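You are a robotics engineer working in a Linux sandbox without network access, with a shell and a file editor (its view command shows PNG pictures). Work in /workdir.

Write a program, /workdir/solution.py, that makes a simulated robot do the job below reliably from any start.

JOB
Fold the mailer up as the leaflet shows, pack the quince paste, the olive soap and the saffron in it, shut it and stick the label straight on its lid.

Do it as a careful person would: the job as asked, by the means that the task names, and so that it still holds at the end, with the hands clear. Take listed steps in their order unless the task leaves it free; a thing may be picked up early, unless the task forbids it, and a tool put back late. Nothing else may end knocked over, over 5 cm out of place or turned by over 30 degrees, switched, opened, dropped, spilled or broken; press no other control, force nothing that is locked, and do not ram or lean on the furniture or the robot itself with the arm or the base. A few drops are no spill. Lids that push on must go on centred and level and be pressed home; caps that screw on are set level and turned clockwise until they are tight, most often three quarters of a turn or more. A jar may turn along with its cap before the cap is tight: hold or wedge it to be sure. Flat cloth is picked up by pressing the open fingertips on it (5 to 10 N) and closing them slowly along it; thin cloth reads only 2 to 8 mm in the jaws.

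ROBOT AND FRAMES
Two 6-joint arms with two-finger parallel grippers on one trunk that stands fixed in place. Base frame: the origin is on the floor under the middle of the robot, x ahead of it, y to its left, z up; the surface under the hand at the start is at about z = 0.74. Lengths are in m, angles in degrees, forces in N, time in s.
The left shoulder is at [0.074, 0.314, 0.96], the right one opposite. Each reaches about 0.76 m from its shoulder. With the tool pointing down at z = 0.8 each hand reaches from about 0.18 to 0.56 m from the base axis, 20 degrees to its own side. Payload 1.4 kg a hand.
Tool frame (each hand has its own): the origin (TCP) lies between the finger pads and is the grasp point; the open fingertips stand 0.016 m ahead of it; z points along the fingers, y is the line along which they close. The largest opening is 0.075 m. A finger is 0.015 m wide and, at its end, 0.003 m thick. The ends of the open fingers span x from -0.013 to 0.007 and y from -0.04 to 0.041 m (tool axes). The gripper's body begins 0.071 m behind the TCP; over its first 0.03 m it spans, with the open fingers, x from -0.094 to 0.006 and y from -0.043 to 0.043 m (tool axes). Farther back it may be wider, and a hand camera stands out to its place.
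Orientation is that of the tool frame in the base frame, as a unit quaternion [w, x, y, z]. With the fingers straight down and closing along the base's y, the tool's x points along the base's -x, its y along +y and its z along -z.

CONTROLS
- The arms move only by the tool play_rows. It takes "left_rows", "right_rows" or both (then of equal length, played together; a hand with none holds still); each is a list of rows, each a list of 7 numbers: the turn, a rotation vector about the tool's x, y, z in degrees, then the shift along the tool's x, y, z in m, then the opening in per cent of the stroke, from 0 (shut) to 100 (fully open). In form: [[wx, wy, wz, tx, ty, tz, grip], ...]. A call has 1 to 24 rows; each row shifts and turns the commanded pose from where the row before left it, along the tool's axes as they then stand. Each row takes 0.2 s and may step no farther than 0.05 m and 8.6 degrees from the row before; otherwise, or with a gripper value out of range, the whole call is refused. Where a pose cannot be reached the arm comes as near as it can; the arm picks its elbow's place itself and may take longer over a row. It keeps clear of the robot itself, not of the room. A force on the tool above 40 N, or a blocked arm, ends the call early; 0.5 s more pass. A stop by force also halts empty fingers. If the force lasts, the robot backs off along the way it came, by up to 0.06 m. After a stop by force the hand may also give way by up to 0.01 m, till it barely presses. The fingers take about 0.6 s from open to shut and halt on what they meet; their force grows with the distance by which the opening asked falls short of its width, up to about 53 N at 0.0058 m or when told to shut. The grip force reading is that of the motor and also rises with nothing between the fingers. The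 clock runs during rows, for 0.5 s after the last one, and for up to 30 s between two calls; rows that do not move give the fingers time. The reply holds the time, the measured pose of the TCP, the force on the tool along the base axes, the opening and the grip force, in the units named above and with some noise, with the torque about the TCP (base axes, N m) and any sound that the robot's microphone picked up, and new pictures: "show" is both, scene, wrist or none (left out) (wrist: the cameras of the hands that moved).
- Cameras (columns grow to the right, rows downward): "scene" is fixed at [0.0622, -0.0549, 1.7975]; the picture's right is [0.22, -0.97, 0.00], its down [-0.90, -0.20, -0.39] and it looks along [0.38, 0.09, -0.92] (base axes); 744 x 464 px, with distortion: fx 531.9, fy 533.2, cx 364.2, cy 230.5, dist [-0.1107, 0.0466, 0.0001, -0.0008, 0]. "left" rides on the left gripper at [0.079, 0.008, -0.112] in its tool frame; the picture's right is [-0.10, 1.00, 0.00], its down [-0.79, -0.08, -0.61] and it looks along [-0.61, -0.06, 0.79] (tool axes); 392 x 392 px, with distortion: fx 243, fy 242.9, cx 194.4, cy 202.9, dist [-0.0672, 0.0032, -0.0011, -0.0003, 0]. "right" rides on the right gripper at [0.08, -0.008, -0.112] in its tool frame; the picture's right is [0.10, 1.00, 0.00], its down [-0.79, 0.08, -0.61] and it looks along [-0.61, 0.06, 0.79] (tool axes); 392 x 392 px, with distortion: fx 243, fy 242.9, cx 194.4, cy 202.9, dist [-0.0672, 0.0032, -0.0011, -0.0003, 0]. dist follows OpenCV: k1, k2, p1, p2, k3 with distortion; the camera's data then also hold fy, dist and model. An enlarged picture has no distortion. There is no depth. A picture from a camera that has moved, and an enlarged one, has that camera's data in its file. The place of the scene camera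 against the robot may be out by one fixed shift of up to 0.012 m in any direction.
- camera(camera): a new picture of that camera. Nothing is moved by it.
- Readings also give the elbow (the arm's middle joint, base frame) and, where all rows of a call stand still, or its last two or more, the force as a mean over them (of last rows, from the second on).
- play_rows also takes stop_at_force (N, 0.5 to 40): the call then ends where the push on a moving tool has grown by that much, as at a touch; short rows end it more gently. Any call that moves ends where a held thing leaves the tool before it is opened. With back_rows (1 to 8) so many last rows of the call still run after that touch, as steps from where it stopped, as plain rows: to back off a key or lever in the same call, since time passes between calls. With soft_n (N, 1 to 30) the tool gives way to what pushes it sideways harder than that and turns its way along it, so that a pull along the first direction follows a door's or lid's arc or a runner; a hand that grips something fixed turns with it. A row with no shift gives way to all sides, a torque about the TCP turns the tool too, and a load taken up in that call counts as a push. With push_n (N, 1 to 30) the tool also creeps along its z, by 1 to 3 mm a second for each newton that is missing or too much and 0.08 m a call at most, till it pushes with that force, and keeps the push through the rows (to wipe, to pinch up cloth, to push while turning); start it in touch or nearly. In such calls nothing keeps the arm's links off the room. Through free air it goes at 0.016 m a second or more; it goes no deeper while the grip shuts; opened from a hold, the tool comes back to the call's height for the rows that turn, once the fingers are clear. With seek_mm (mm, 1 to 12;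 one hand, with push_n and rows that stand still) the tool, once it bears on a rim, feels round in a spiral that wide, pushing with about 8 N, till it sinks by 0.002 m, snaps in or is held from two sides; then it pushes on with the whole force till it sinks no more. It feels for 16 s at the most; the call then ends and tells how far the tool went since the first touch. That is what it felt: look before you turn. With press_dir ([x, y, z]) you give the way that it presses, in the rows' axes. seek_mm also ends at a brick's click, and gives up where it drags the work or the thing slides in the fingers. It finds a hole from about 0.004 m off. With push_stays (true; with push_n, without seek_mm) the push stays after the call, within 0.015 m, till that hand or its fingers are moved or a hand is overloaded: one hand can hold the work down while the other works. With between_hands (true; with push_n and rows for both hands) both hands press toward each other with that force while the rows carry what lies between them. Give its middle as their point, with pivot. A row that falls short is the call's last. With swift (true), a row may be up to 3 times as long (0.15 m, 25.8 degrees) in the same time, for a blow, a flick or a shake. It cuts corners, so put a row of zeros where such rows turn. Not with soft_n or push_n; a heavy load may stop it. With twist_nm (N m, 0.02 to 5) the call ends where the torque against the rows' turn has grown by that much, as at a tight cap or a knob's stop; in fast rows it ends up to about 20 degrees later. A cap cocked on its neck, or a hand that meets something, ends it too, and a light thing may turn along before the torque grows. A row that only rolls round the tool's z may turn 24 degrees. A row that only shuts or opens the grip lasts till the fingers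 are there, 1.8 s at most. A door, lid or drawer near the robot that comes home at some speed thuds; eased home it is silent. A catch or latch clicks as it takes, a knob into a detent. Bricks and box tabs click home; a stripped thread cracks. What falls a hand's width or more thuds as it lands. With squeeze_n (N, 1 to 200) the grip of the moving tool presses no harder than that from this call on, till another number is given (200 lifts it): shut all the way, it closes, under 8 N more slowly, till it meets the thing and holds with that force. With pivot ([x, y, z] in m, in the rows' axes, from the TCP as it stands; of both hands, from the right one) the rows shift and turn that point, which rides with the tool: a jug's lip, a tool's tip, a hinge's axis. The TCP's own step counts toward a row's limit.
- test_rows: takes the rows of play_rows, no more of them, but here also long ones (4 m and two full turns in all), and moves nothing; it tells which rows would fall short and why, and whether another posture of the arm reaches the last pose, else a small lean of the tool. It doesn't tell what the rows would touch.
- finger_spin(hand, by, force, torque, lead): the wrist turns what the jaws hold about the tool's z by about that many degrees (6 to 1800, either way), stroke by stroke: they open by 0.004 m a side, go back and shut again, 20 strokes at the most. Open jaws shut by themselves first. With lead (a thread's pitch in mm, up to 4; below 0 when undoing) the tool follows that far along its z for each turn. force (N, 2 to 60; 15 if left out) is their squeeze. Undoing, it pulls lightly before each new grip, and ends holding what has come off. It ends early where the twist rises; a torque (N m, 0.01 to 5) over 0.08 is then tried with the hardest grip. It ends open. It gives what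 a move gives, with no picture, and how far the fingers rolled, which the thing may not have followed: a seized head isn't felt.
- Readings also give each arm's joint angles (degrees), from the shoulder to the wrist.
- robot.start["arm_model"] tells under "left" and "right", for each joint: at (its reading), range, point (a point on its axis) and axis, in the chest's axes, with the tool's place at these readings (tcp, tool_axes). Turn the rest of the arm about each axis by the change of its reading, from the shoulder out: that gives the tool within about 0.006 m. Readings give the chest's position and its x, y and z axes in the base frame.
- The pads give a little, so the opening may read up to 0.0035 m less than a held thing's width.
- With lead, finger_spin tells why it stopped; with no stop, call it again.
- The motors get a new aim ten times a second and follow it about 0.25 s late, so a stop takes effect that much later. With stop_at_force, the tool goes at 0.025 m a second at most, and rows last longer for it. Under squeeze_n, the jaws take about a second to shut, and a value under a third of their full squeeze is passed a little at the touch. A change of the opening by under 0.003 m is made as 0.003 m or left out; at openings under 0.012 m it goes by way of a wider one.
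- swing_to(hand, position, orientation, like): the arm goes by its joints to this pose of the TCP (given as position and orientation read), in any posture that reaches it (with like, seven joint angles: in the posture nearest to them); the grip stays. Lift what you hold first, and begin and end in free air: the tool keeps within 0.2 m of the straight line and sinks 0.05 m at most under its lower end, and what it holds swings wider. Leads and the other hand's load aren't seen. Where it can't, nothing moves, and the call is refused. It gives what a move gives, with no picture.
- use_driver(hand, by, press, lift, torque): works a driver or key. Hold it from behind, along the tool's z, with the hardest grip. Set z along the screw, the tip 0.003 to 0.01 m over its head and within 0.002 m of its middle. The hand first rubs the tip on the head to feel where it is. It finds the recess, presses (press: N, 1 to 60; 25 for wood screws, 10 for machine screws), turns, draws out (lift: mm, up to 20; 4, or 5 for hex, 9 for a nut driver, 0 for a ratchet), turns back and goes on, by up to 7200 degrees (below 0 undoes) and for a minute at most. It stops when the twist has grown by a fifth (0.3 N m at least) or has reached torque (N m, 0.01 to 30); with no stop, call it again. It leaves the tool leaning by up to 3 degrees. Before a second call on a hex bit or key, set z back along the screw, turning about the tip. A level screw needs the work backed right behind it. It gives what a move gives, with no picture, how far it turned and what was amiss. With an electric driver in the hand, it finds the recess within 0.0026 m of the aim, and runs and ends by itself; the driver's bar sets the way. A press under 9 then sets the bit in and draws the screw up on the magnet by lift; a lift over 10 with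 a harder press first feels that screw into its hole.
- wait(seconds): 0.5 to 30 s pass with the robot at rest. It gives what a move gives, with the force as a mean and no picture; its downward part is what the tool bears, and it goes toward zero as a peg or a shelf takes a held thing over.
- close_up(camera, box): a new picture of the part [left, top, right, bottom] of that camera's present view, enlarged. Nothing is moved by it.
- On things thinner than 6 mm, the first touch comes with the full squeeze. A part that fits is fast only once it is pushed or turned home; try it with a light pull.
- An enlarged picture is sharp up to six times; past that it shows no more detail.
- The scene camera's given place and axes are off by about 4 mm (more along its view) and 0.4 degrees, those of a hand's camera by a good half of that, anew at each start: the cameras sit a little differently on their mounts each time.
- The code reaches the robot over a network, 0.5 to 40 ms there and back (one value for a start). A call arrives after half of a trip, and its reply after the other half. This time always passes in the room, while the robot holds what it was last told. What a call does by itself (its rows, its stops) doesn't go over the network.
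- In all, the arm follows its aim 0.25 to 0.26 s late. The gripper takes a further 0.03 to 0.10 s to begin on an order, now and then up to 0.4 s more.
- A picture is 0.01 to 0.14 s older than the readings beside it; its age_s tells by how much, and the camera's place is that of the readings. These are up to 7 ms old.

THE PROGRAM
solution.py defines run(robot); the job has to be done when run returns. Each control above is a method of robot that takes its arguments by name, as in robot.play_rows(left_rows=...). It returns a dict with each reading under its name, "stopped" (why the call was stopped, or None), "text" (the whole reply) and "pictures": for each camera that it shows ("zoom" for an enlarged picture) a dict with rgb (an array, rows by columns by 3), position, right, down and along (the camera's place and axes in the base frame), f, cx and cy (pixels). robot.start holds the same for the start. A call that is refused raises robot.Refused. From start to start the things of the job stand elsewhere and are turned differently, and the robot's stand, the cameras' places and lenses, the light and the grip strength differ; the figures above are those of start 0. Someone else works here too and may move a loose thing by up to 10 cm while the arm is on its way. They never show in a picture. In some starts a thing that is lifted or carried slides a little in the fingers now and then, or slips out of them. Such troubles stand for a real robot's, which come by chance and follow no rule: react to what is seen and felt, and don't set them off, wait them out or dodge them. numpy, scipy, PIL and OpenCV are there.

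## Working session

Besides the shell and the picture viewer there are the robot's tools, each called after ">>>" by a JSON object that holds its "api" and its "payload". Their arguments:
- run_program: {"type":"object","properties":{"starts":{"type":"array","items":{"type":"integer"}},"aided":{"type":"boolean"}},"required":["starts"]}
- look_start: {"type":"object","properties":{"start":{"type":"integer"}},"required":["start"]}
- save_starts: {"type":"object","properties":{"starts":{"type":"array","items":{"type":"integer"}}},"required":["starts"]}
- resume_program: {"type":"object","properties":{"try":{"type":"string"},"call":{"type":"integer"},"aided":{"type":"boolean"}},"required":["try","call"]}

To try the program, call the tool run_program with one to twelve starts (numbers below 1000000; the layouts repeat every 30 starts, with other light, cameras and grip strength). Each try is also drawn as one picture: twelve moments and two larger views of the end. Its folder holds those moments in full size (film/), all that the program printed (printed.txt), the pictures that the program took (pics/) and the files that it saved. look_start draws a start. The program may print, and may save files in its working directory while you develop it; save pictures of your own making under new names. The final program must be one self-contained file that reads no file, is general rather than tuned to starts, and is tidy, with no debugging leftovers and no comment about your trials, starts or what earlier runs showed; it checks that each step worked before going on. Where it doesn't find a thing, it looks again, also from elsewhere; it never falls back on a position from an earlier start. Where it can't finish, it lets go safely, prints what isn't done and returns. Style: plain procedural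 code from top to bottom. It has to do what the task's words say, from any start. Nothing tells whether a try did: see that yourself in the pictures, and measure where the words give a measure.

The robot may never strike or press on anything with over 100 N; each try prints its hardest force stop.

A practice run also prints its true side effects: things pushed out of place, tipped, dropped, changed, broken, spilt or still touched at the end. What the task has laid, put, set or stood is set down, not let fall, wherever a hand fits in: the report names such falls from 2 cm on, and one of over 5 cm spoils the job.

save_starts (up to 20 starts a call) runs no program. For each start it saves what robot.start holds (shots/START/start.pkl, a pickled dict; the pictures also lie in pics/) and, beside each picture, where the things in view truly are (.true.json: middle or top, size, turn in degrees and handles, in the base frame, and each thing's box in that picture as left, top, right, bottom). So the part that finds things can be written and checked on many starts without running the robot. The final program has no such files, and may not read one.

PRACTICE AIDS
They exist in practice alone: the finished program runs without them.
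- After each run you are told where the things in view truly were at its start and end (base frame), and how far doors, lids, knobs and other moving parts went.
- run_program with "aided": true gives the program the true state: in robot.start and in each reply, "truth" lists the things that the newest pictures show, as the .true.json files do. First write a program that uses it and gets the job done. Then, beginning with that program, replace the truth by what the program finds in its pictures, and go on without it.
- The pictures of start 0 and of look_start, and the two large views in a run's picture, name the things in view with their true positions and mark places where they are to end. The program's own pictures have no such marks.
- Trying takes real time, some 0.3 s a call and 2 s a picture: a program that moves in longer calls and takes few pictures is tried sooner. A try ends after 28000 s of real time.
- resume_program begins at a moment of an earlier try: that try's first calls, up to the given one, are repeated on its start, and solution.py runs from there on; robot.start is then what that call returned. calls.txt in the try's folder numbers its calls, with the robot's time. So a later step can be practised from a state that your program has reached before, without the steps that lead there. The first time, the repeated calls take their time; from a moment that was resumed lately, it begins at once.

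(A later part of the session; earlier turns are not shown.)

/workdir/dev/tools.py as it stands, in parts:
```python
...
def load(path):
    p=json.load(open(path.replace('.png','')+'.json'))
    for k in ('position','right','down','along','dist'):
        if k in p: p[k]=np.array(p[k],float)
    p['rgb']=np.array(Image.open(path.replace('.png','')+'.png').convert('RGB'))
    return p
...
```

```bash
cd /workdir; cat src/6_fold.py
```

```text
# ---------------------------------------------------------------- laying the blank out

WORK_PLACE = level(0.41, 0.10, 0)
ROOM = cv2.distanceTransform(1 - blank_mask(0, 0.4, 0.002), cv2.DIST_L2, 5) * 0.002
FINGERS = np.array([(x, y, -d) for d in np.arange(0, 0.07, 0.002) for x in np.linspace(0.006, -0.008 - 0.67 * d, 5)
                    for y in np.array([-1, 1]) * np.interp(d, [0, 0.03, 0.07], [0.003, 0.007, 0.022])])


def next_place(obstacles):
    """Where one stroke should take the blank: on towards the work place, and clear of the obstacles."""
    def cost(goal):
        cells = [apply(np.linalg.inv(M), obstacles)[:, 1::-1] / 0.002 + 200 for M in between(S["M"], goal, 5)]
        room = np.array([ROOM[tuple(np.int32(np.clip(c, 0, 400)).T)].min() for c in cells])
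        distance, angle = apart(goal, WORK_PLACE)
        return 4 * np.maximum(0.025 - room, 0).sum() + distance + 0.002 * angle
    yaw = yaw_of(S["M"])
    turns = np.clip(-yaw, -48, 48) * np.array([1, 0.6, 0.3, 0])
    goals = [level(x, y, yaw + turn) for x in np.arange(0.38, 0.48, 0.015) for y in np.arange(0.0, 0.21, 0.02) for turn in turns]
    return min((goal for goal in goals if apart(S["M"], goal)[0] < 0.13), key=cost)


def drag(goal, force=8):
    """Slides and turns the blank with one fingertip of each hand pressed on it."""
    start, turn = S["M"], yaw_of(np.linalg.inv(S["M"]) @ goal)
    down, ways = [], []
    for hand in HANDS:
        spot = start[:3, :3].T @ rot(UP, 12 - turn / 2) @ [0, -0.095 * SIGN[hand], CARD / 2]
        points = np.array([apply(M, spot) for M in [start, *between(start, goal, 8)]])
        out = (points - shoulder(hand)) * [1, 1, 0]
        lean = max(0.1, 3 * (np.linalg.norm(out, axis=1).max() - 0.44))
        R = tool_axes(lean * unit(out.mean(0)) + 0.1 * SIGN[hand] * Y - UP, -X)
        down.append(resting(frame(R, points[0])))
        ways.append([(resting(frame(R, b)), force * (0.55 * start[:3, :3].T @ unit(b - a) - UP))
                     for a, b in zip(points, points[1:])])
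    fly("left", *(raised(T, 0.04) for T in down), gap=0.0)
    go("left", *([T, (T, -force * UP)] for T in down))
    go("left", *ways, step=0.012, hold=2)
    go("left", *([aimed(hand), raised(aimed(hand), 0.04)] for hand in HANDS), step=0.02)
    park()


def lay_out():
    """Brings the blank to the work place, its lid to the left, and refines the arms' calibration there."""
    rims = [apply(T, border(corners(SIZES[name])[[0, 4, 6, 2], :2], 0.01)[0]) for name, T in S["things"].items()]
    obstacles = np.vstack([*rims, find_leaflet()])
    find_blank()
    for _ in range(14):
        goal = next_place(obstacles)
        if np.all(np.less(apart(S["M"], goal), (0.012, 5))):
            break
        drag(goal)
        find_blank()
    require(np.all(np.less(apart(S["M"], WORK_PLACE), (0.035, 10))), "the blank can't be brought to the work place")
    for hand in HANDS:
        sight(hand, VIEWS[3:])


# ---------------------------------------------------------------- the front and back walls

def home(hand):
    s = SIGN[hand]
    return frame(tool_axes([0.15, 0.3 * s, -1], -X), [0.32, 0.06 - 0.3 * s, 0.93])


def press(hand, spot, pointing, force, via=(0, -0.02, 0.06), camera=-X):
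    """Holds the card down with the shut fingers."""
    T = resting(at(spot, pointing, camera))
    fly(hand, shifted(T, via), gap=0.0)
    go(hand, [raised(T, 0.01), T, (raised(T, -0.001), -force * UP)], step=0.015)


def unpress(hand, via=(0, -0.02, 0.07)):
    T = aimed(hand)
    go(hand, [T, raised(T, 0.012), shifted(T, via)], step=0.025)


def against(name, angles, spot, R):
    """The pose in which the shut fingers just touch the panel's outer face at spot, and the way into that face."""
    F = panel_frames({**S["angles"], **angles})[name]
    points = FINGERS @ (F[:3, :3].T @ R).T + [*spot, 0]
    depth = max(p[2] for p in points if within(name, p)) + CARD / 2
    return S["M"] @ frame(R, apply(F, [*spot, -depth])), F[:3, 2]


def sweep(name, spot, keys, axes, step=8):
    """A way that pushes a panel round its crease; each key is its angle, the force and what `axes` takes."""
    keys, way = np.array(keys, float), []
    for a, b in zip(keys, keys[1:]):
        for angle, force, *attitude in np.linspace(a, b, int(abs(b[0] - a[0]) / step) + 2)[bool(way):]:
            T, inward = against(name, {name: angle}, spot, axes(*attitude))
            way.append((T, force * inward))
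    return way


def break_crease(name, along, length, hand="left", angle=55):
    """Lifts a flat flap: one finger pins its crease, the other grips its edge, and the hand rolls over."""
    _, point, axis, _ = PANELS[name]
    out, crease = np.cross(UP, axis), point + along * X
    pointing, arm = -UP - 0.05 * out, S[hand]
    inner = -np.sign(tool_axes(pointing, -X)[:, 1] @ out)

    def astride(gap, height):
        return finger(at(crease + (gap / 2 - 0.0005) * out + height * UP, pointing, -X), x=-0.001)

    def rolled(degrees):
        load = np.interp(degrees, [20, 45], [1, 0.55]) * (-22 * UP - out)
        return turned(astride(length, 0), crease - 0.002 * out, axis, degrees), load
    wide = min(length + 0.011, STROKE)
    fly(hand, astride(wide - 0.007, 0.03), gap=wide)
    arm["contact"] = np.array([-0.001, 0, 0])
    low = astride(wide - 0.007, 0)
    go(hand, [raised(low, 0.007), raised(low, 0.003), low, (low, -UP), (low, -12 * UP)])
    arm["contact"] = np.array([-0.001, inner * length / 4, 0])
    go(hand, (astride(length, 0), -14 * UP), gap=0.0, squeeze_n=8, hold=2)
    go(hand, rolled(0), squeeze_n=12, hold=2)
    arm["contact"] = np.array([-0.001, inner * (length / 2 + 0.002), 0])
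    go(hand, [rolled(b) for b in (0, 3, 6, 9, 12, 14)])
    go(hand, [rolled(b) for b in (14, 14, 17, 20, 23, 26, 30, *np.linspace(35, angle, 4))], squeeze_n=18, hold=3)
    go(hand, turned(astride(length + 0.008, 0.003), crease, axis, angle), gap=STROKE, squeeze_n=200, hold=1)
    arm["contact"] = np.zeros(3)
    fly(hand, [turned(astride(length + 0.008, 0.05), crease, axis, angle / 2), parked(hand)], hold=1)


def fold(name, usual, least, action, tries=3):
    """Repeats the action till the crease is seen to rest at the least angle; `usual` is where it is looked for."""
    for _ in range(tries):
        action()
        see({name: usual})
        if S["angles"][name] >= least:
            return
    raise Trouble(f"the {name} doesn't stay folded")


def lift_flaps():
    """Leaves the front wall and the tuck flap standing off the table, so that a finger can get under them."""
    fold("front", 22, 15, lambda: break_crease("front", -0.045, 0.0643), tries=5)
    fold("tuck", 20, 14, lambda: break_crease("tuck", 0.0, 0.0589), tries=5)


def behind_back(radius, angle, force, inward=0.0, steep=0.55):
    """The left fingers at this radius and angle from the back wall's crease, pushing round it."""
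    r = rot(X, angle) @ Y
    return at([0.02, 0.054, 0] + radius * r, [0.4, -0.75, -steep], -X), force * np.cross(X, r) - inward * r


def raise_back():
    """Goes in under the tuck flap, lifts the lid, slides down to the back wall and pushes that up."""
    press("right", (-0.02, 0.025, CARD / 2), [0.4, 0.55, -0.75], 18)
    fly("left", raised(behind_back(0.245, 1.2, 0)[0], 0.04), gap=0.0)
    go("left", [behind_back(0.24, 1.5, 0), behind_back(0.22, 1.6, 0)])
    go("left", [behind_back(*key) for key in (
        (0.218, 4, 0.5, 0.5), (0.216, 12, 1.2, 1, 0.4), (0.21, 25, 1.3, 1, 0.25), (0.2, 42, 1.3, 1, 0.15),
        (0.16, 42, 1.6, 0.5, 0.15), (0.12, 40, 2, 0.5, 0.15), (0.08, 36, 2.5, 1, 0.17), (0.054, 31, 3, 1, 0.22),
        (0.054, 45, 4, 1, 0.22), (0.054, 60, 4.5, 1, 0.3), (0.054, 80, 4.5, 1, 0.4), (0.054, 95, 4.5, 1, 0.5))], step=0.01)
    go("left", [behind_back(0.054, 78, 2, 0, 0.42), behind_back(0.054, 50, 0, 0, 0.33)], step=0.012)
    unpress("right", (0, -0.03, 0.02))


def crease_back():
    """Bends the back wall far over, so that it springs back to upright."""
    press("right", (-0.04, -0.03, CARD / 2), [0.45, 0.7, -0.63], 14, (0, -0.005, 0.02))
    go("left", [behind_back(*key) for key in ((0.054, 80, 2.5, 1, 0.4), (0.054, 100, 4.5, 1, 0.55), (0.055, 115, 4.5, 1, 0.8),
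                                              (0.055, 125, 4.5, 1, 0.8), (0.055, 132, 4.5, 1, 0.8))])
    go("left", [behind_back(0.057, 138, 8, 1, 0.8), behind_back(0.057, 147, 16, -2, 0.9)], (aimed("right"), -6 * UP),
       step=0.004, hold=3)
    for force in (20, 24, 28):
        go("left", behind_back(0.057, 150, force, -3, 0.9), hold=5)
        if fingertip("left")[2] < 0.027:
            break
    pause(4)
    go("left", [behind_back(0.055, angle, force, 0, 0.7)
                for angle, force in ((140, 4), (125, 2), (110, 1), (95, 0), (80, 0), (70, 0))], step=0.012)
    go("left", backed(aimed("left"), 0.08), step=0.03)
    unpress("right")
    fly("left", at([-0.1, 0.2, 0.27], [0.5, -0.2, -0.8], -X), home("right"), hold=1)


def fold_back_wall():
    raise_back()
    crease_back()
    see({"back": 82, "lid": 0, "tuck": 25})
    require(S["angles"]["back"] > 65, "the back wall doesn't stay up")


def push_front_wall(top=148):
    """Holds the floor down and bends the front wall far over, so that it springs back to upright."""
    def way(keys, step=8):
        return sweep("front", (0.05, -0.108), keys, lambda y, z: tool_axes([0.1, y, z], -X), step)
    start, steep, flat = S["angles"]["front"], (0.57, -0.82), (0.75, -0.66)
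    fly("left", at([-0.1, -0.01, 0.24], [0.5, 0, -0.8], -X))
    press("left", (-0.035, 0.018, CARD / 2), [0.4, 0.08, -0.85], 22)
    rising = way([(start, 0, *steep), (start + 20, 3.5, *steep), (max(70, start + 30), 4.5, *steep), (133, 4.5, *flat)], 6)
    fly("right", shifted(rising[0][0], [0, -0.015, 0.05]), gap=0.0)
    go("right", [shifted(rising[0][0], -0.014 * Y), rising[0][0]], step=0.012)
    go("right", rising)
    go("right", way([(133, 4.5, *flat), (140, 9, *flat), (top, 18, *flat)], 4), (aimed("left"), -10 * UP), hold=3)
    pause(3)
    go("right", way([(top, 14, *flat), (138, 4, *flat), (100, 0, *flat), (65, 0, *flat)], 15), step=0.012)
    go("right", backed(aimed("right"), 0.07), step=0.03)
    unpress("left", (0, -0.02, 0.1))
    fly("left", at([-0.13, -0.01, 0.26], [0.5, 0, -0.8], -X), home("right"), hold=1)


def fold_front_wall():
    fold("front", 84, 68, push_front_wall, tries=2)


# ---------------------------------------------------------------- holding and carrying the mailer

def standby(hand):
    s = SIGN[hand]
    return at([0.24 * s, -0.07, 0.15], [-0.4 * s, 0.15, -1], -Y)


def pinch(hand, x=0.055, lean=0.6, wall=86, height=0.036):
    """Takes hold of the front wall, which the hand will keep at the angle `wall` once the mailer is set down."""
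    s = SIGN[hand]

    def grip(angle):
        return panel_frames({"front": angle})["front"] @ frame(tool_axes([-s * lean, 1, 0], s * X), [s * x, -0.054 - height, 0])
    loose = grip(S["angles"]["front"])
    fly(hand, shifted(S["M"] @ loose, [0, -0.007, 0.06]), gap=0.034)
    go(hand, S["M"] @ loose, step=0.015)
    go(hand, S["M"] @ loose, gap=0.0, squeeze_n=200, hold=1)
    S["held"], S["angles"]["front"] = (hand, loose, grip(wall)), wall


def follow():
    """Takes the mailer's pose from the hand that holds it."""
    hand, _, firm = S["held"]
    T = pose(hand)
    yaw = yaw_of(T @ np.linalg.inv(firm))
    S["M"] = level(*(T[:3, 3] - rot(UP, yaw) @ firm[:3, 3])[:2], yaw)


def carry(goal, rise=0.01):
    """Carries the mailer just clear of the table and holds it down at the goal."""
    hand, loose, firm = S["held"]
    way = [raised(M @ loose, rise) for M in [S["M"], *between(S["M"], goal, 8)]]
    go(hand, [aimed(hand), *way, goal @ loose, (goal @ firm, -8 * UP)], step=0.015, turn=6, hold=1)
    follow()


def let_go():
    hand, _, firm = S["held"]
    go(hand, S["M"] @ firm)
    go(hand, aimed(hand), gap=0.019, hold=1)
    go(hand, backed(aimed(hand), 0.06), step=0.025)
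    S["held"] = None


def hand_over(hand, goal, **grip):
    """Lets the mailer go, looks where it stands, takes it with this hand and sets it down at the goal."""
    if S["held"]:
        holder = S["held"][0]
        let_go()
        fly(holder, standby(holder), hold=1)
    see({"front": S["angles"]["front"]})
    pinch(hand, **grip)
    carry(goal)


# ---------------------------------------------------------------- the ears and the side walls

def leaning(s, outward, back, camera):
    """Tool axes for the mailer's side s: the hand leans outward and to the back; camera is that one's bearing."""
    mirror = np.array([s, 1, 1])
    return tool_axes(-mirror * [*np.tan(np.radians([outward, back])), 1], mirror * (rot(UP, camera) @ X))


def push_ear(hand, wall, top=155):
    """Bends an ear far in, so that it springs back to square."""
    s, name = SIGN[hand], f"{hand} {wall} ear"
    start = S["angles"][name]
    if wall == "back":
        spot, last = (0.131 * s, 0.072), (33, -40, 265)
        keys = [(20, 2, 44, -10, 285), (45, 2.3, 42, -28, 270), (75, 2.3, 38, -40, 255), (top, 2.3, *last)]
        first = (44, 0, 285) if start < 10 else keys[1][2:]
    else:
        spot, last = (0.127 * s, -0.087), (34, -7, 330)
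        keys, first = [(20, 2, *last), (90, 2.3, *last), (top - 5, 2.3, *last)], last
    keys = [(start - 18, 0, *first), (start, 0, *first), *(key for key in keys if key[0] > start + 10)]
    way = sweep(name, spot, keys, lambda *attitude: leaning(s, *attitude))
    fly(hand, shifted(backed(way[0][0], 0.04), [0.02 * s, 0, 0.03]), gap=0.0)
    go(hand, way[0][0], step=0.02)
    go(hand, way, step=0.01)
    pause(2)
    go(hand, sweep(name, spot, [keys[-1], (110, 0.5, *last), (65, 0, *last)], lambda *attitude: leaning(s, *attitude), 15),
       step=0.015)
    go(hand, backed(aimed(hand), 0.06), step=0.03)
    fly(hand, standby(hand), hold=1)
    follow()


def fold_ears(hand):
    see({"back": S["angles"]["back"], "lid": S["angles"]["lid"], f"{hand} back ear": -25, f"{hand} front ear": -20})
    for wall in ("back", "front"):
        fold(f"{hand} {wall} ear", 82, 68, lambda: push_ear(hand, wall), tries=2)


def stand_back_wall_up(hand):
    """Draws the lid forward by its wing; the back wall has to be upright for a side to close over its ear."""
    s = SIGN[hand]
    way = [against(f"{hand} wing", {"back": angle, "lid": 0}, (0.127 * s, 0.178), leaning(s, 55, -15, 290))[0]
           for angle in (58, 70, 80, 90, 100)]
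    fly(hand, shifted(way[0], [0.035 * s, 0, 0.02]), gap=0.0)
    go(hand, way, step=0.015, hold=1)
    go(hand, [way[2], shifted(way[2], [0.035 * s, 0, 0.02])], step=0.012)


def roll_side(hand):
    """Tips the mailer to get under its side flap, pushes that up, and rolls it in over the ears with open jaws."""
    s, (holder, _, firm) = SIGN[hand], S["held"]

    def tip(x, z, lean, force=(0, 0), gap=0.0, y=-0.008):
        R = leaning(s, lean, np.interp(lean, [15, 45], [-26, -15]), np.interp(lean, [40, 48], [270, 290]))
        T = finger(S["M"] @ frame(R, [s * x, y, z]), y=-np.sign(R[0, 1]) * s * gap / 2)
        return T, np.array([s * force[0], 0, force[1]]), gap

    def circling(centre, radius, angle, lean, force, gap=0.0, back=0.0):
        c, d = cos_sin(angle)
        return tip(centre[0] + radius * c, centre[1] + radius * d, lean, (-force * d - back, force * c), gap)

    def rolled(angle, lean, back=4):
        gap = (0.009 - 0.047 * cos_sin(angle)[0]) / cos_sin(lean)[0]
        return circling((0.088, 0.067), 0.047, angle, lean, 3, gap, back)

    def tipped(angle):
        return turned(S["M"] @ firm, -0.093 * s * X, -s * Y, angle), -6 * UP
    fly(hand, tip(0.24, 0.046, 48, y=-0.022)[0], gap=0.0)
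    go(holder, [tipped(angle) for angle in (0, 5, 10, 16)], step=0.015, hold=1)
    go(hand, tip(0.198, 0.042, 48, y=-0.015), step=0.015)
    go(hand, [tip(0.194, 0.046, 48, (0, 0.5)), tip(0.192, 0.05, 48, (0, 1)), tip(0.19, 0.053, 48, (-0.5, 1.2)),
              tip(0.187, 0.055, 48, (-0.5, 1.2))],
       [tipped(11), tipped(7), tipped(3), (S["M"] @ firm, s * X - 10 * UP)], step=0.003)
    follow()
    go(hand, [circling((0.093, 0), 0.108, angle, lean, 1.6) for angle, lean in ((38, 48), (50, 48), (65, 48), (80, 46), (92, 44))],
       (S["M"] @ firm, 1.5 * s * X - 10 * UP), step=0.01)
    go(hand, [circling((0.09, 0.067), 0.045, angle, 44, 2.5, gap) for angle, gap in ((105, 0.02), (110, 0.04), (120, 0.058))]
       + [rolled(135, 44, 2)], (S["M"] @ firm, 4 * s * X - 12 * UP), step=0.006)
    go(hand, [rolled(*key) for key in ((148, 40), (160, 35), (172, 30), (185, 24), (198, 19), (210, 14), (222, 9), (235, 5, 3))],
       step=0.005)


def latch_side(hand):
    """Squeezes the rolled side, and draws it down in the jaws if need be, till its tabs click into their slots."""
    s = SIGN[hand]

    def jaws(z, force, gap, x=0.0895):
        return S["M"] @ frame(leaning(s, 0, -26, 270), [s * x, -0.008, z]), -force * UP, gap
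    heard = go(hand, jaws(0.016, 1, 0.032, 0.079), (aimed(OTHER[hand]), -12 * UP), step=0.004, hold=1)
    heard += go(hand, jaws(0.017, -1, 0.0), step=0.0025, hold=3, squeeze_n=200)
    for _ in range(4):
        if "click" in heard:
            break
        heard += go(hand, [jaws(0.017, 0, 0.014)] * 2 + [jaws(0.034, 0, 0.014)], hold=1)
        heard += go(hand, [jaws(0.034, 0, 0.0)] * 4 + [jaws(0.034, 4, 0.0), jaws(0.018, 5, 0.0)], step=0.003, hold=1, squeeze_n=4)
        heard += go(hand, jaws(0.017, 0, 0.0), squeeze_n=200, hold=3)
    go(hand, [jaws(0.017, 0, 0.024)] * 3 + [jaws(0.09, 0, 0.024)], step=0.025)
    fly(hand, standby(hand), hold=1)
    require("click" in heard, f"the {hand} side's tabs don't click")


def fold_side(hand):
    stand_back_wall_up(hand)
    roll_side(hand)
    latch_side(hand)
    follow()
    S["angles"].update({"back": 90, f"{hand} front ear": 90, f"{hand} back ear": 90, f"{hand} top": 80, f"{hand} inner": 100})
    see({f"{hand} outer": 90, "lid": -8})
    require(S["angles"][f"{hand} outer"] > 82, f"the {hand} side doesn't stay up")


def fold_right_side():
    pinch("left", 0.045, 0.35)
    carry(level(0.42, 0.15, -98))
    hand_over("left", level(0.42, 0.15, -98))
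    fold_ears("right")
    fold_side("right")


def fold_left_side():
    hand_over("right", level(0.42, 0.11, -86), x=0.045)
    fold_ears("left")
    fold_side("left")
```

```bash
cd /workdir; cat src/7_close.py src/8_run.py; cat dev/exp.py dev/last.py dev/th.py dev/tools.py; cat /tmp/l /tmp/zh; ls runs | tail -5
```

```text
# ---------------------------------------------------------------- packing and shutting

LID_HINGE = np.array([0.053, 0.065])
LID_LENGTH = 0.1047


def pack_cartons():
    """The quince paste pushes the soap over to the left, and the saffron pushes both."""
    hand_over("right", level(0.40, 0.10, -92), x=0.045, wall=89)
    let_go()
    park()
    pack("olive soap", (-0.032,))
    pack("quince paste", (0.026, 0.002))
    pack("saffron", (0.052, 0.045))


def push_wing(hand):
    """Pushes a wing in with one finger and squeezes it flat on the lid, so that it springs back to square."""
    s, held = SIGN[hand], aimed(OTHER[hand])
    lid = panel_frames({"back": 91, "lid": -12})["lid"]
    R = tool_axes([-s * cos_sin(50)[1], -cos_sin(50)[0], 0], s * X)

    def tip(angle, gap, force=0.0):
        (c, d), radius = cos_sin(angle), np.interp(angle, [20, 50], [0.046, 0.042])
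        depth = radius * d + np.interp(angle, [0, 20, 50, 90, 140], [-0.005, 0.004, 0.002, 0.001, 0.004])
        point = [s * (0.0865 + radius * c + 0.0015 * d), np.interp(angle, [40, 80], [0.166, 0.176]), depth - gap / 2]
        return S["M"] @ lid @ frame(R, point), lid[:3, :3] @ [-s * force * d, 0, force * c], gap
    start = tip(-25, 0.02)[0]
    fly(hand, shifted(backed(start, 0.03), [0.01 * s, 0, 0.02]), gap=0.02)
    go(hand, start, (held, -16 * UP), step=0.02)
    go(hand, [tip(-5, 0.02), tip(10, 0.03, 2), tip(25, 0.045, 3), tip(45, 0.06, 2.5)], step=0.006)
    go(hand, [tip(angle, 0.07, 1.9) for angle in (58, 72, 85, 100, 115, 130)])
    go(hand, [tip(140, 0.056, 1.5), (S["M"] @ lid @ frame(R, [0.046 * s, 0.178, 0.005]), -s * X, 0.0)], step=0.003, hold=3,
       squeeze_n=200)
    pause(3)
    go(hand, [tip(140, 0.056)] + [tip(angle, 0.07) for angle in (120, 100, 80)])
    go(hand, shifted(backed(aimed(hand), 0.04), [0.02 * s, 0, 0.02]), (held, -8 * UP), step=0.03)
    fly(hand, standby(hand), hold=1)
    follow()


def fold_wings():
    hand_over("right", level(0.41, 0.07, -78), x=0.045, wall=88)
    fold("left wing", 97, 84, lambda: push_wing("left"), tries=1)
    hand_over("left", level(0.41, 0.10, -98), x=0.04, lean=1.1, wall=88, height=0.045)
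    fold("right wing", 97, 84, lambda: push_wing("right"), tries=1)


def on_tuck(lid, tuck, x=0.04, radius=0.038):
    """The right hand's pose that pinches the tuck flap from its right corner."""
    c, d = cos_sin(42)
    F = panel_frames({"back": 91, "lid": lid, "tuck": tuck})["tuck"]
    return S["M"] @ F @ frame(tool_axes([-d, -c, 0], X), [x, 0.2237 + radius, 0])


def bend_tuck():
    """Pinches the tuck flap and rolls it in past square; the right hand keeps it there."""
    start = on_tuck(-12, 18)
    fly("right", backed(start, 0.07), gap=0.052)
    go("right", start, step=0.02)
    go("right", start, gap=0.0, squeeze_n=200, hold=1)
    go("right", [(on_tuck(np.interp(angle, [18, 80], [-12, -21]), angle), np.interp(angle, [18, 50], [0, 1]) * (2 * Y - 6 * UP))
                 for angle in np.linspace(18, 108, 13)[1:]], step=0.01, turn=6)


def ridge_axes(lid):
    return leaning(-1, 45, np.interp(lid, [-20, 0, 25, 50, 62, 80, 90], [10, 7, -6, -22, -25, 0, 5]), 0)


def astride_ridge(lid, tuck, radius, force, extra=0.0):
    """The left jaws over the ridge of lid and tuck flap: one finger on the flap at this radius, one behind the lid."""
    m, n, R = np.array(cos_sin(lid)), np.array(cos_sin(lid + tuck)), ridge_axes(lid)
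    p = LID_HINGE + LID_LENGTH * np.array([-m[1], m[0]]) + radius * np.array([-n[1], n[0]]) + CARD / 2 * n
    gap = min(((LID_HINGE - p) @ m + CARD / 2) / abs(R[1:, 1] @ m) + extra, STROKE)
    return finger(S["M"] @ frame(R, [-0.012, *p]), 0.006, -np.sign(R[1, 1]) * gap / 2), np.array([0, *force]), gap


def on_lid(lid, force, gap=0.044):
    """The left hand's rear finger on the lid near the ridge."""
    m, R = np.array(cos_sin(lid)), ridge_axes(lid)
    p = LID_HINGE + (LID_LENGTH - 0.033) * np.array([-m[1], m[0]]) + CARD / 2 * m
    return finger(S["M"] @ frame(R, [-0.012, *p]), 0.006, np.sign(R[1, 1]) * gap / 2), -force * UP, gap


def take_over_tuck():
    """The left jaws come down over the ridge and keep the flap bent, and the right hand leaves."""
    first = astride_ridge(-17, 106, 0.047, (0, 0), 0.016)
    fly("left", [S["M"] @ frame(leaning(-1, 40, -12, 0), [-0.1, -0.02, 0.2]), shifted(first[0], [-0.03, 0, 0.025])], gap=0.068)
    go("left", [first, astride_ridge(-17, 110, 0.047, (0.2, -4), 0.008)])
    go("right", aimed("right"))
    go("right", aimed("right"), gap=0.012, hold=1)
    go("right", [on_tuck(-21, 105, 0.05, 0.07), on_tuck(-21, 95, 0.08, 0.085)], step=0.015)
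    fly("right", standby("right"))


def lower_lid():
    """Swings the lid down till the tuck flap is inside the front wall, and presses it home."""
    go("left", [astride_ridge(*key) for key in (
        (-10, 114, 0.047, (0.5, -4.8), 0.002), (0, 114, 0.047, (0.6, -4.6)), (12, 114, 0.047, (0.6, -4.5)),
        (25, 114, 0.047, (1, -4.5)), (38, 114, 0.047, (1.2, -4.2)), (50, 114, 0.047, (1.5, -4)),
        (56, 114, 0.046, (1.5, -4)), (63, 114, 0.044, (1.5, -4.2)))], step=0.005, hold=1)
    go("left", [on_lid(72, 4.5), on_lid(80, 4.5), on_lid(90, 5)], step=0.004)
    go("left", on_lid(90, 10), hold=5)
    end = on_lid(90, 0)[0]
    go("left", [end, raised(end, 0.01), shifted(end, [0, -0.02, 0.09])])
    park()


def shut_lid():
    carry(level(0.41, 0.10, -90))
    bend_tuck()
    let_go()
    take_over_tuck()
    lower_lid()
    S["angles"]["tuck"] = 88
    see({"lid": 88})
    require(S["angles"]["lid"] > 84, "the lid doesn't stay shut")


# ---------------------------------------------------------------- the label

LABEL_PLACE = np.array([0.019, 0.0, 0.064])


def label_grip(pitch, turn):
    """The hand's pose on the label's free end, in the label's frame: the jaws' plane is pitched, the hand turned in it."""
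    return frame(rot(X, -pitch) @ rot(UP, turn) @ tool_axes(Y, X), [0, -0.029, 0.003])


def laying(turn, slope, pitch, height=0.0):
    """The hand's pose with the label's far end over its place on the lid and its near end raised by the slope."""
    far = LABEL_PLACE + [0, 0.042, height]
    return S["M"] @ frame(label_grip(pitch, turn)[:3, :3], far + rot(X, -slope) @ (-0.071 * Y))


def take_label():
    """Pinches the end that overhangs the feeder and peels the label off; returns the hand's turn on it."""
    L = find("label")
    grips = [(pitch, turn) for pitch in (30, 40, 50) for turn in (-15, 0, -25, 15)]
    usable = [grip for grip in grips if fits("right", L @ label_grip(*grip), 0.03, but=["label", "feeder"])
              and best_joints("right", laying(grip[1], 8, 30))[1] < 0.5]
    pitch, turn = usable[0] if usable else min(grips, key=lambda grip: best_joints("right", L @ label_grip(*grip))[1])

    def moved(back, up):
        return L @ shift([0, -back, up]) @ label_grip(pitch, turn)
    fly("right", [moved(0.02, 0.1), moved(0.03, 0.03)], gap=0.034)
    go("right", [moved(0.022, 0), moved(0, 0)], step=0.01, hold=1)
    go("right", moved(0, 0), gap=0.0, squeeze_n=15, hold=2)
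    go("right", [moved(-0.003, 0.012), moved(-0.008, 0.03), moved(-0.01, 0.055)], step=0.004)
    go("right", moved(0, 0.11), step=0.015)
    return turn


def lay_label(turn):
    """Lays the label down from its far end on; the left hand keeps it there while the right slides off the glue."""
    fly("right", laying(turn, 30, 30, 0.05))
    go("right", laying(turn, 30, 30, 0.008), hold=1)
    go("right", [laying(turn, slope, max(slope, 26)) for slope in (30, 20, 12, 8)], step=0.004, hold=1)
    press("left", LABEL_PLACE + 0.016 * Y, [0.6, -0.25, -0.8], 7, (0, 0, 0.04), camera=0.3 * Y - X)
    end = aimed("right")
    go("right", end, gap=0.006, hold=2)
    go("right", [shifted(end, [0, -0.016, 0.002]), shifted(end, [0, -0.026, 0.004])], step=0.004)
    go("right", [shifted(end, [0, -0.028, 0.03]), shifted(end, [0.1, -0.01, 0.06])], step=0.02)
    fly("right", parked("right"))
    unpress("left", (0, 0, 0.025))


def press_label():
    """Dabs the label down along its whole length."""
    def over(y, height):
        return finger(at(LABEL_PLACE + [0, y, height], [0.05, 0.25, -1], -Y), x=0.006)
    fly("left", over(0.012, 0.02), gap=0.03)
    for y in (0.012, -0.001, -0.013, -0.025, -0.037, 0.025, 0.037):
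        go("left", [over(y, 0.008), over(y, 0.002), over(y, 0), *[(over(y, -0.001), -8 * UP)] * 3, over(y, 0), over(y, 0.008)],
           step=0.012)
    go("left", over(0, 0.05), step=0.02)
    park()


def stick_label():
    lay_label(take_label())
    press_label()


# ---------------------------------------------------------------- the job

STEPS = [(survey, "find the mailer"), (clear_table, "clear the place of work"), (lay_out, "lay the blank out"),
         (lift_flaps, "break the first creases"), (fold_back_wall, "fold the back wall"),
         (fold_front_wall, "fold the front wall"), (fold_right_side, "fold the right side"),
         (fold_left_side, "fold the left side"), (pack_cartons, "pack the cartons"), (fold_wings, "fold the wings"),
         (shut_lid, "shut the lid"), (stick_label, "stick the label on")]


def withdraw():
    """Takes all force off, opens the hands and parks them."""
    for hand in HANDS:
        try:
            go(hand, pose(hand), gap=min(opening(hand) + 0.015, STROKE), hold=2)
            go(hand, raised(backed(aimed(hand), 0.04), 0.05), step=0.015)
            fly(hand, parked(hand))
        except Trouble as trouble:
            print(f"The {hand} hand stays where it is: {trouble}.")
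    S.update(held=None, load=None)


def run(robot):
    begin(robot)
    for k, (step, _) in enumerate(STEPS):
        try:
            step()
        except Trouble as trouble:
            print(f"Gave up: {trouble}. Not done: {', '.join(name for _, name in STEPS[k:])}.")
            withdraw()
            return
    print("The mailer is folded, packed, shut and labelled.")
"""python3 dev/exp.py RUN N 'code': writes an experiment into solution.py; its prints go to log.txt."""
import sys,textwrap
run,n,code=sys.argv[1:4]
start=f"restore(robot,'{run}',{n})" if run!='-' else "begin(robot)"
open('/workdir/solution.py','w').write(f'''import sys,traceback
sys.path.insert(0,'/workdir/dev')
from ops import *
from vision import *
def run(robot):
    out=sys.stdout; sys.stdout=open('log.txt','w',buffering=1); np.set_printoptions(precision=1,suppress=True)
    {start}
    try:
{textwrap.indent(code,'        ')}
    except Exception: print(traceback.format_exc()[-700:])
    finally: dump(); sys.stdout=out
''')
"""python3 dev/last.py [i j k ...]: prints the last run's log and tiles those of its zoom pictures."""
import sys,glob; sys.path.insert(0,'/workdir/dev')
from tools import *
d=sorted(glob.glob('/workdir/runs/*'))[-1]; print(d); print(open(d+'/log.txt').read())
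f=sorted(glob.glob(d+'/pics/*.png')); print(len(f),'pics')
if sys.argv[1:]:
    f=[f[int(i)] for i in sys.argv[1:] if -len(f)<=int(i)<len(f)]; sheet(f,2,labels=[x[-12:] for x in f],scale=0.75)
import json,glob
def things(k):
    T={}
    for f in glob.glob(f'/workdir/shots/{k}/pics/*.true.json'):
        t=json.load(open(f)); t=t if isinstance(t,list) else t['things']; T.update({a['name']:a for a in t})
    return T
import json, numpy as np, cv2
from PIL import Image
def load(path):
    p=json.load(open(path.replace('.png','')+'.json'))
    for k in ('position','right','down','along','dist'):
        if k in p: p[k]=np.array(p[k],float)
    p['rgb']=np.array(Image.open(path.replace('.png','')+'.png').convert('RGB'))
    return p
def sheet(ims,cols,out='/tmp/z.png',scale=1.0,labels=None):
    ims=[np.array(Image.open(i).convert('RGB')) if isinstance(i,str) else i for i in ims]
    if scale!=1: ims=[cv2.resize(i,None,fx=scale,fy=scale,interpolation=cv2.INTER_AREA if scale<1 else cv2.INTER_CUBIC) for i in ims]
    h=max(i.shape[0] for i in ims); w=max(i.shape[1] for i in ims)
    rows=-(-len(ims)//cols)
    W=np.zeros((h*rows,w*cols,3),np.uint8)
    for j,i in enumerate(ims):
        if i.ndim==2: i=np.dstack([i]*3)
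        y,x=(j//cols)*h,(j%cols)*w
        W[y:y+i.shape[0],x:x+i.shape[1]]=i
        if labels: cv2.putText(W,str(labels[j]),(x+4,y+16),0,0.55,(0,255,255),2 if w>500 else 1)
    Image.fromarray(W).save(out)
#!/bin/bash
cd /workdir; python3 dev/last.py "$@" | sed -E 's/(fear|bear|inner|outer|top)[LR]:[0-9]* ?//g'
#!/usr/bin/env python3
import sys,glob; sys.path.insert(0,'/workdir/dev')
from tools import *
d=sorted(glob.glob('/workdir/runs/*'))[-1]
nz,nh=int(sys.argv[1]),int(sys.argv[2])
z=sorted(glob.glob(d+'/pics/*zoom.png'))[-nz:] if nz else []
h=sorted(glob.glob(d+'/pics/*right.png')+glob.glob(d+'/pics/*left.png'),key=lambda f:int(f.split('/')[-1].split('_')[0]))[-nh:] if nh else []
ims=[np.array(Image.open(f).convert('RGB')) for f in z]+[cv2.resize(np.array(Image.open(f).convert('RGB'))[110:265,70:318],(744,464),interpolation=cv2.INTER_CUBIC) for f in h]
sheet(ims,3,scale=0.55)
070_start10
071_start10
072_start10
073_start10
074_start10
```

```bash
cd /workdir; cat dev/base.py | head -120; python3 - <<'E'
import json
t=json.load(open('/workdir/shots/10/pics/000_scene.true.json'))
t=t if isinstance(t,list) else t['things']
for a in t: print(json.dumps(a)[:900])
E
ls runs/074_start10 runs/074_start10/pics | head -40; nproc; free -g
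```

```text
import numpy as np
import cv2
from scipy.spatial.transform import Rotation, Slerp

TABLE = 0.74
HANDS = ("left", "right")
UP = np.array([0.0, 0.0, 1.0])
S = {}


def unit(v):
    v = np.asarray(v, float)
    return v / np.linalg.norm(v)


def rot(axis, deg):
    return Rotation.from_rotvec(unit(axis) * np.radians(deg)).as_matrix()


def rotvec(R):
    return np.degrees(Rotation.from_matrix(R).as_rotvec())


def frame(R, p):
    T = np.eye(4)
    T[:3, :3] = R
    T[:3, 3] = p
    return T


def apply(T, pts):
    return np.asarray(pts, float) @ T[:3, :3].T + T[:3, 3]


def read_pose(reply, hand):
    w, x, y, z = reply[hand + "_orientation"]
    return frame(Rotation.from_quat([x, y, z, w]).as_matrix(), reply[hand + "_position"])


def project(pic, pts):
    d = np.asarray(pts, float) - pic["position"]
    z = np.maximum(d @ pic["along"], 1e-3)
    x, y = d @ pic["right"] / z, d @ pic["down"] / z
    if "dist" in pic:
        k1, k2, p1, p2, k3 = pic["dist"]
        r2 = np.minimum(x * x + y * y, 2.5)
        k = 1 + r2 * (k1 + r2 * (k2 + r2 * k3))
        x, y = (x * k + 2 * p1 * x * y + p2 * (r2 + 2 * x * x), y * k + p1 * (r2 + 2 * y * y) + 2 * p2 * x * y)
    return np.stack([pic["cx"] + pic["f"] * x, pic["cy"] + pic.get("fy", pic["f"]) * y], -1)


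def rays(pic, px):
    px = np.asarray(px, float).reshape(-1, 2)
    K = np.array([[pic["f"], 0, pic["cx"]], [0, pic.get("fy", pic["f"]), pic["cy"]], [0, 0, 1]])
    n = cv2.undistortPoints(px[:, None], K, np.asarray(pic.get("dist", np.zeros(5)), float))[:, 0]
    return n[:, :1] * pic["right"] + n[:, 1:] * pic["down"] + pic["along"]


def on_plane(pic, px, z):
    d = rays(pic, px)
    return pic["position"] + d * ((z - pic["position"][2]) / d[:, 2:])


JOINTS = [0, 1, 3, 4, 5, 6]


def arm_setup(start):
    S["arm"] = {}
    for hand in HANDS:
        m = start["arm_model"][hand]
        chest = np.array(start["chest position"])
        S["arm"][hand] = dict(
            at=np.array(m["at"])[JOINTS], range=np.array(m["range"])[JOINTS],
            point=np.array(m["point"])[JOINTS] + chest, axis=np.array([unit(m["axis"][j]) for j in JOINTS]),
            tool=frame(Rotation.from_matrix(np.array(m["tool_axes"]).T).as_matrix(), np.array(m["tcp"]) + chest))


def chain(hand, q):
    """Tool pose, joint points and joint axes at the joint angles q."""
    m = S["arm"][hand]
    turns = Rotation.from_rotvec(m["axis"] * np.radians(q - m["at"])[:, None]).as_matrix()
    T, points, axes = np.eye(4), [], []
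    for R, p, a in zip(turns, m["point"], m["axis"]):
        points.append(T[:3, :3] @ p + T[:3, 3])
        axes.append(T[:3, :3] @ a)
        T = T @ frame(R, p - R @ p)
    return T @ m["tool"], np.array(points), np.array(axes)


def solve_joints(hand, T, q, steps=30):
    """Joint angles near q for the pose T, and how far they miss it (m)."""
    lo, hi = S["arm"][hand]["range"].T
    q = np.array(q, float)
    for _ in range(steps):
        now, points, axes = chain(hand, q)
        e = np.r_[T[:3, 3] - now[:3, 3], 0.15 * np.radians(rotvec(T[:3, :3] @ now[:3, :3].T))]
        if np.linalg.norm(e) < 1e-4:
            break
        J = np.vstack([np.cross(axes, now[:3, 3] - points).T, 0.15 * axes.T])
        dq = np.degrees(J.T @ np.linalg.solve(J @ J.T + 1e-4 * np.eye(6), e))
        q = np.clip(q + dq * min(1, 25 / np.abs(dq).max()), lo, hi)
    return q, np.linalg.norm(e)


def tool_axes(point, side):
    """Tool axes with the fingers along `point` and the camera's side towards `side`."""
    z = unit(point)
    x = unit(np.asarray(side, float) - z * (z @ side))
    return np.column_stack([x, np.cross(z, x), z])
{"name": "mailer", "centre": [0.517, 0.128, 0.741], "size": [0.186, 0.108, 0.003], "yaw": 13.0, "tilt": 0, "foot_top_z": [0.74, 0.743], "box": [369, 211, 413, 283]}
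{"name": "quince paste", "centre": [0.433, 0.536, 0.749], "size": [0.075, 0.048, 0.018], "yaw": 103.0, "tilt": 0, "foot_top_z": [0.74, 0.758], "box": [217, 224, 248, 244]}
{"name": "mailer inside", "top": [0.516, 0.132, 0.743], "size": [0.142, 0.081], "yaw": 13.0}
{"name": "olive soap", "centre": [0.586, 0.528, 0.749], "size": [0.06, 0.04, 0.018], "yaw": -175.0, "tilt": 0, "foot_top_z": [0.74, 0.758], "box": [244, 170, 265, 195]}
{"name": "saffron", "centre": [0.407, -0.254, 0.748], "size": [0.052, 0.036, 0.017], "yaw": -112.0, "tilt": 0, "foot_top_z": [0.74, 0.757], "box": [512, 314, 537, 338]}
{"name": "label", "centre": [0.505, -0.18, 0.815], "size": [0.056, 0.084, 0.0], "yaw": -90.0, "tilt": 0, "foot_top_z": [0.814, 0.816], "box": [497, 257, 526, 296]}
{"name": "mailer left inner wall", "centre": [0.325, 0.085, 0.741], "handles": [[0.301, 0.079, 0.741]], "moves": "turns", "axis": [-0.22, 0.98, 0.0], "pivot": [0.356, 0.092, 0.741], "now": 0.0, "shut_open": [90.0, 0.0], "box": [368, 308, 408, 336]}
{"name": "mailer left wall top", "centre": [0.359, 0.092, 0.741], "moves": "turns", "axis": [-0.22, 0.98, 0.0], "pivot": [0.363, 0.093, 0.741], "now": 0.0, "shut_open": [90.0, 0.0], "box": [369, 306, 408, 311]}
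{"name": "mailer left lid wing", "centre": [0.376, 0.272, 0.741], "handles": [[0.35, 0.277, 0.741]], "moves": "turns", "axis": [-0.22, 0.98, 0.0], "pivot": [0.4, 0.276, 0.741], "now": 0.0, "shut_open": [90.0, 0.0], "box": [324, 281, 331, 295]}
{"name": "mailer left front ear", "centre": [0.425, 0.02, 0.741], "handles": [[0.406, 0.02, 0.741]], "moves": "turns", "axis": [-0.22, 0.98, 0.0], "pivot": [0.448, 0.023, 0.741], "now": -0.0, "shut_open": [90.0, 0.0], "box": [411, 281, 422, 301]}
{"name": "mailer left back ear", "centre": [0.387, 0.186, 0.741], "handles": [[0.371, 0.178, 0.741]], "moves": "turns", "axis": [-0.22, 0.98, 0.0], "pivot": [0.41, 0.193, 0.741], "now": 0.0, "shut_open": [90.0, 0.0], "box": [344, 278, 367, 298]}
{"name": "mailer left outer wall", "centre": [0.394, 0.1, 0.741], "moves": "turns", "axis": [-0.22, 0.98, 0.0], "pivot": [0.426, 0.107, 0.741], "now": -0.0, "shut_open": [90.0, 0.0], "box": [367, 280, 411, 309]}
{"name": "mailer lid", "centre": [0.479, 0.295, 0.741], "moves": "turns", "axis": [0.98, 0.22, 0.0], "pivot": [0.491, 0.244, 0.741], "now": -0.0, "shut_open": [90.0, 0.0], "box": [308, 211, 348, 258]}
{"name": "mailer tuck flap", "centre": [0.462, 0.374, 0.741], "handles": [[0.457, 0.395, 0.741]], "moves": "turns", "axis": [0.98, 0.22, 0.0], "pivot": [0.468, 0.346, 0.741], "now": -0.0, "shut_open": [90.0, 0.0], "box": [284, 213, 308, 244]}
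{"name": "mailer back wall", "centre": [0.498, 0.212, 0.741], "moves": "turns", "axis": [0.98, 0.22, 0.0], "pivot": [0.505, 0.181, 0.741], "now": -0.0, "shut_open": [90.0, 0.0], "box": [343, 210, 372, 279]}
{"name": "mailer front wall", "centre": [0.536, 0.044, 0.741], "moves": "turns", "axis": [-0.98, -0.22, 0.0], "pivot": [0.529, 0.075, 0.741], "now": 0.0, "shut_open": [90.0, 0.0], "box": [410, 214, 437, 282]}
runs/074_start10:
S425.pkl
calls.txt
film
film.png
log.pkl
log.txt
pics
printed.txt
shots.pkl
solution.py

runs/074_start10/pics:
481_right.json
481_right.png
496_zoom.json
496_zoom.png
2
               total        used        free      shared  buff/cache   available
Mem:               3           0           3           0           0           3
Swap:              0           0           0
```

```bash
cd /workdir; grep -n "truth" dev/*.py | head -40; cat dev/dry.py | head -80; cat dev/d.py
```

```text
dev/motion.py:51:    if "truth" in r:
dev/motion.py:52:        S["truth"] = r["truth"]
dev/motion.py:54:        LOG.append(dict(n=S["n"], q={h: joints(h) for h in HANDS}, aim=dict(S["aim"]), gap={h: r[h + "_opening"] for h in HANDS}, truth=S.get("truth"), M=S.get("M"), gauge=S.get("gauge")))
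dev/motion.py:133:    for t in S.get("truth", []):
dev/ops.py:321:    t=next(t for t in S['truth'] if t['name']==name)
dev/ops.py:345:        if not S.get('dry'): print([(t['name'],(np.linalg.inv(S['M'])@true_thing(t['name']))[:2,3]*1000,t['yaw'],t['tilt']) for t in S['truth'] if t['name'] in GOODS])
dev/ops.py:350:    zoom(p,0.16); r=S['reply']; print(S['n'],tag,[(t['centre'],t['yaw'],t['tilt'],t['size'],t['foot_top_z']) for t in S['truth'] if t['name']=='label'],r['right_opening'],r['right_grasp_force'],r['right_ft_force'],(pose('right')-aimed('right'))[:3,3]*1000)
dev/ops_b.py:333:    t=next(t for t in S['truth'] if t['name']==name)
dev/ops_b.py:357:        if not S.get('dry'): print([(t['name'],(np.linalg.inv(S['M'])@true_thing(t['name']))[:2,3]*1000,t['yaw'],t['tilt']) for t in S['truth'] if t['name'] in GOODS])
dev/replay.py:6:    S['truth']=e['truth']; m,a=true_state(); ang.update(a)
dev/vision.py:41:    S.setdefault("shots", []).append(({k: v for k, v in shot.items() if k != "log"}, S.get("truth"), {h: joints(h) for h in HANDS}, S["n"], S.get("M"), dict(S["grip"])))
"""python3 dev/dry.py x y yaw [function ...]: runs steps of dev/ops.py without a robot and prints near misses."""
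import sys; sys.path.insert(0,'/workdir/dev')
from view import *
import types, re
FEED=np.load('/workdir/dev/feeders.npy')
def setup(x,y,yaw,ang={}):
    st=pickle.load(open('/workdir/shots/28/start.pkl','rb'))
    begin(types.SimpleNamespace(start=st)); S['M']=frame(rot(UP,yaw),[x,y,0.7415]); S['ang']=dict(ang); S['rows']=0; S['pics']=[]
    for h,s in (('left',1),('right',-1)): S['aim'][h]=best_joints(h,frame(tool_axes(-UP,[-1,0,0]),[0.28,0.36*s,0.97]))[0]
    def dry(paths,n):
        worst={}; S['rows']+=n+2.5; moving=S.get('moving',())
        for k in sorted(set(range(0,n,3))|{n-1}):
            for h,p in paths.items():
                S['aim'][h],S['push'][h],*g=p[min(k,len(p)-1)]
                if g: S['grip'][h]=g[0]
            if moving and k<n-1: 
                ang=dict(S['ang'])
            else: ang={**S['ang'],**S.get('goal',{})}
            for w in '' if S.get('carrying') else clear(S['aim'],S['M'],ang,{h:S['grip'][h]*0.00075 for h in HANDS},limit=0.004,extra={'feeder':FEED}).split():
                a,d=w.split(':')
                if moving and k<n-1 and a.split('/')[1] in moving: continue
                worst[a]=min(worst.get(a,99),int(d))
        lim=[f'{h[0]}:{np.array([q for q,*_ in p])[:,j].min():.0f}..{np.array([q for q,*_ in p])[:,j].max():.0f}(J{j})' for h,p in paths.items() for j in range(6) if any(q[j]<S['arm'][h]['range'][j][0]+(28 if j==2 else 8) or q[j]>S['arm'][h]['range'][j][1]-8 for q,*_ in p)]
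        if worst or lim: print(f'   [{n} rows]',' '.join(f'{a}:{d}' for a,d in worst.items()),*lim)
        return S['reply']
    S['dry']=dry
def snap():
    S['pics'].append(draw(S['aim'],S['M'],{**S['ang'],**S.get('goal',{})},{h:S['grip'][h]*0.00075 for h in HANDS}))
    Image.fromarray(np.vstack(S['pics'])).save('/tmp/z.png')
"""python3 dev/d.py 'list of (x,y,yaw)' 'angles' 'code' [all]: dry run with a short summary of near misses."""
import sys; sys.path.insert(0,'/workdir/dev')
from dry import *
from ops import *
import io,contextlib
BOX=dict(front=87,back=91,tuck=20,lid=-12,**{k+n:v for n in 'LR' for k,v in dict(fear=90,bear=90,outer=90,top=80,inner=100).items()})
for x,y,yaw,*arg in eval(sys.argv[1]):
  setup(x,y,yaw,eval(sys.argv[2])); f=io.StringIO(); err=''
  try:
    with contextlib.redirect_stdout(f): exec(sys.argv[3])
  except ValueError as e: err=str(e)
  L=f.getvalue().splitlines(); W={}
  for i,l in enumerate(L):
    if 'rows]' in l:
      tag=next((m for m in L[i:] if m.startswith('--')),'')[3:]
      for w in l.split(']')[1].split():
        if ('tip' in w or 'fin' in w) and len(sys.argv)<5: continue
        a,d=w.split(':')
        if '(J' in d: W[(w,tag)]=0
        else: W[(a,tag)]=min(W.get((a,tag),99),int(d))
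  print('==',x,y,yaw,arg,f"{S['rows']*0.2:.0f}s",' '.join(f'{a}@{t}:{d}' for (a,t),d in W.items()),err)
```

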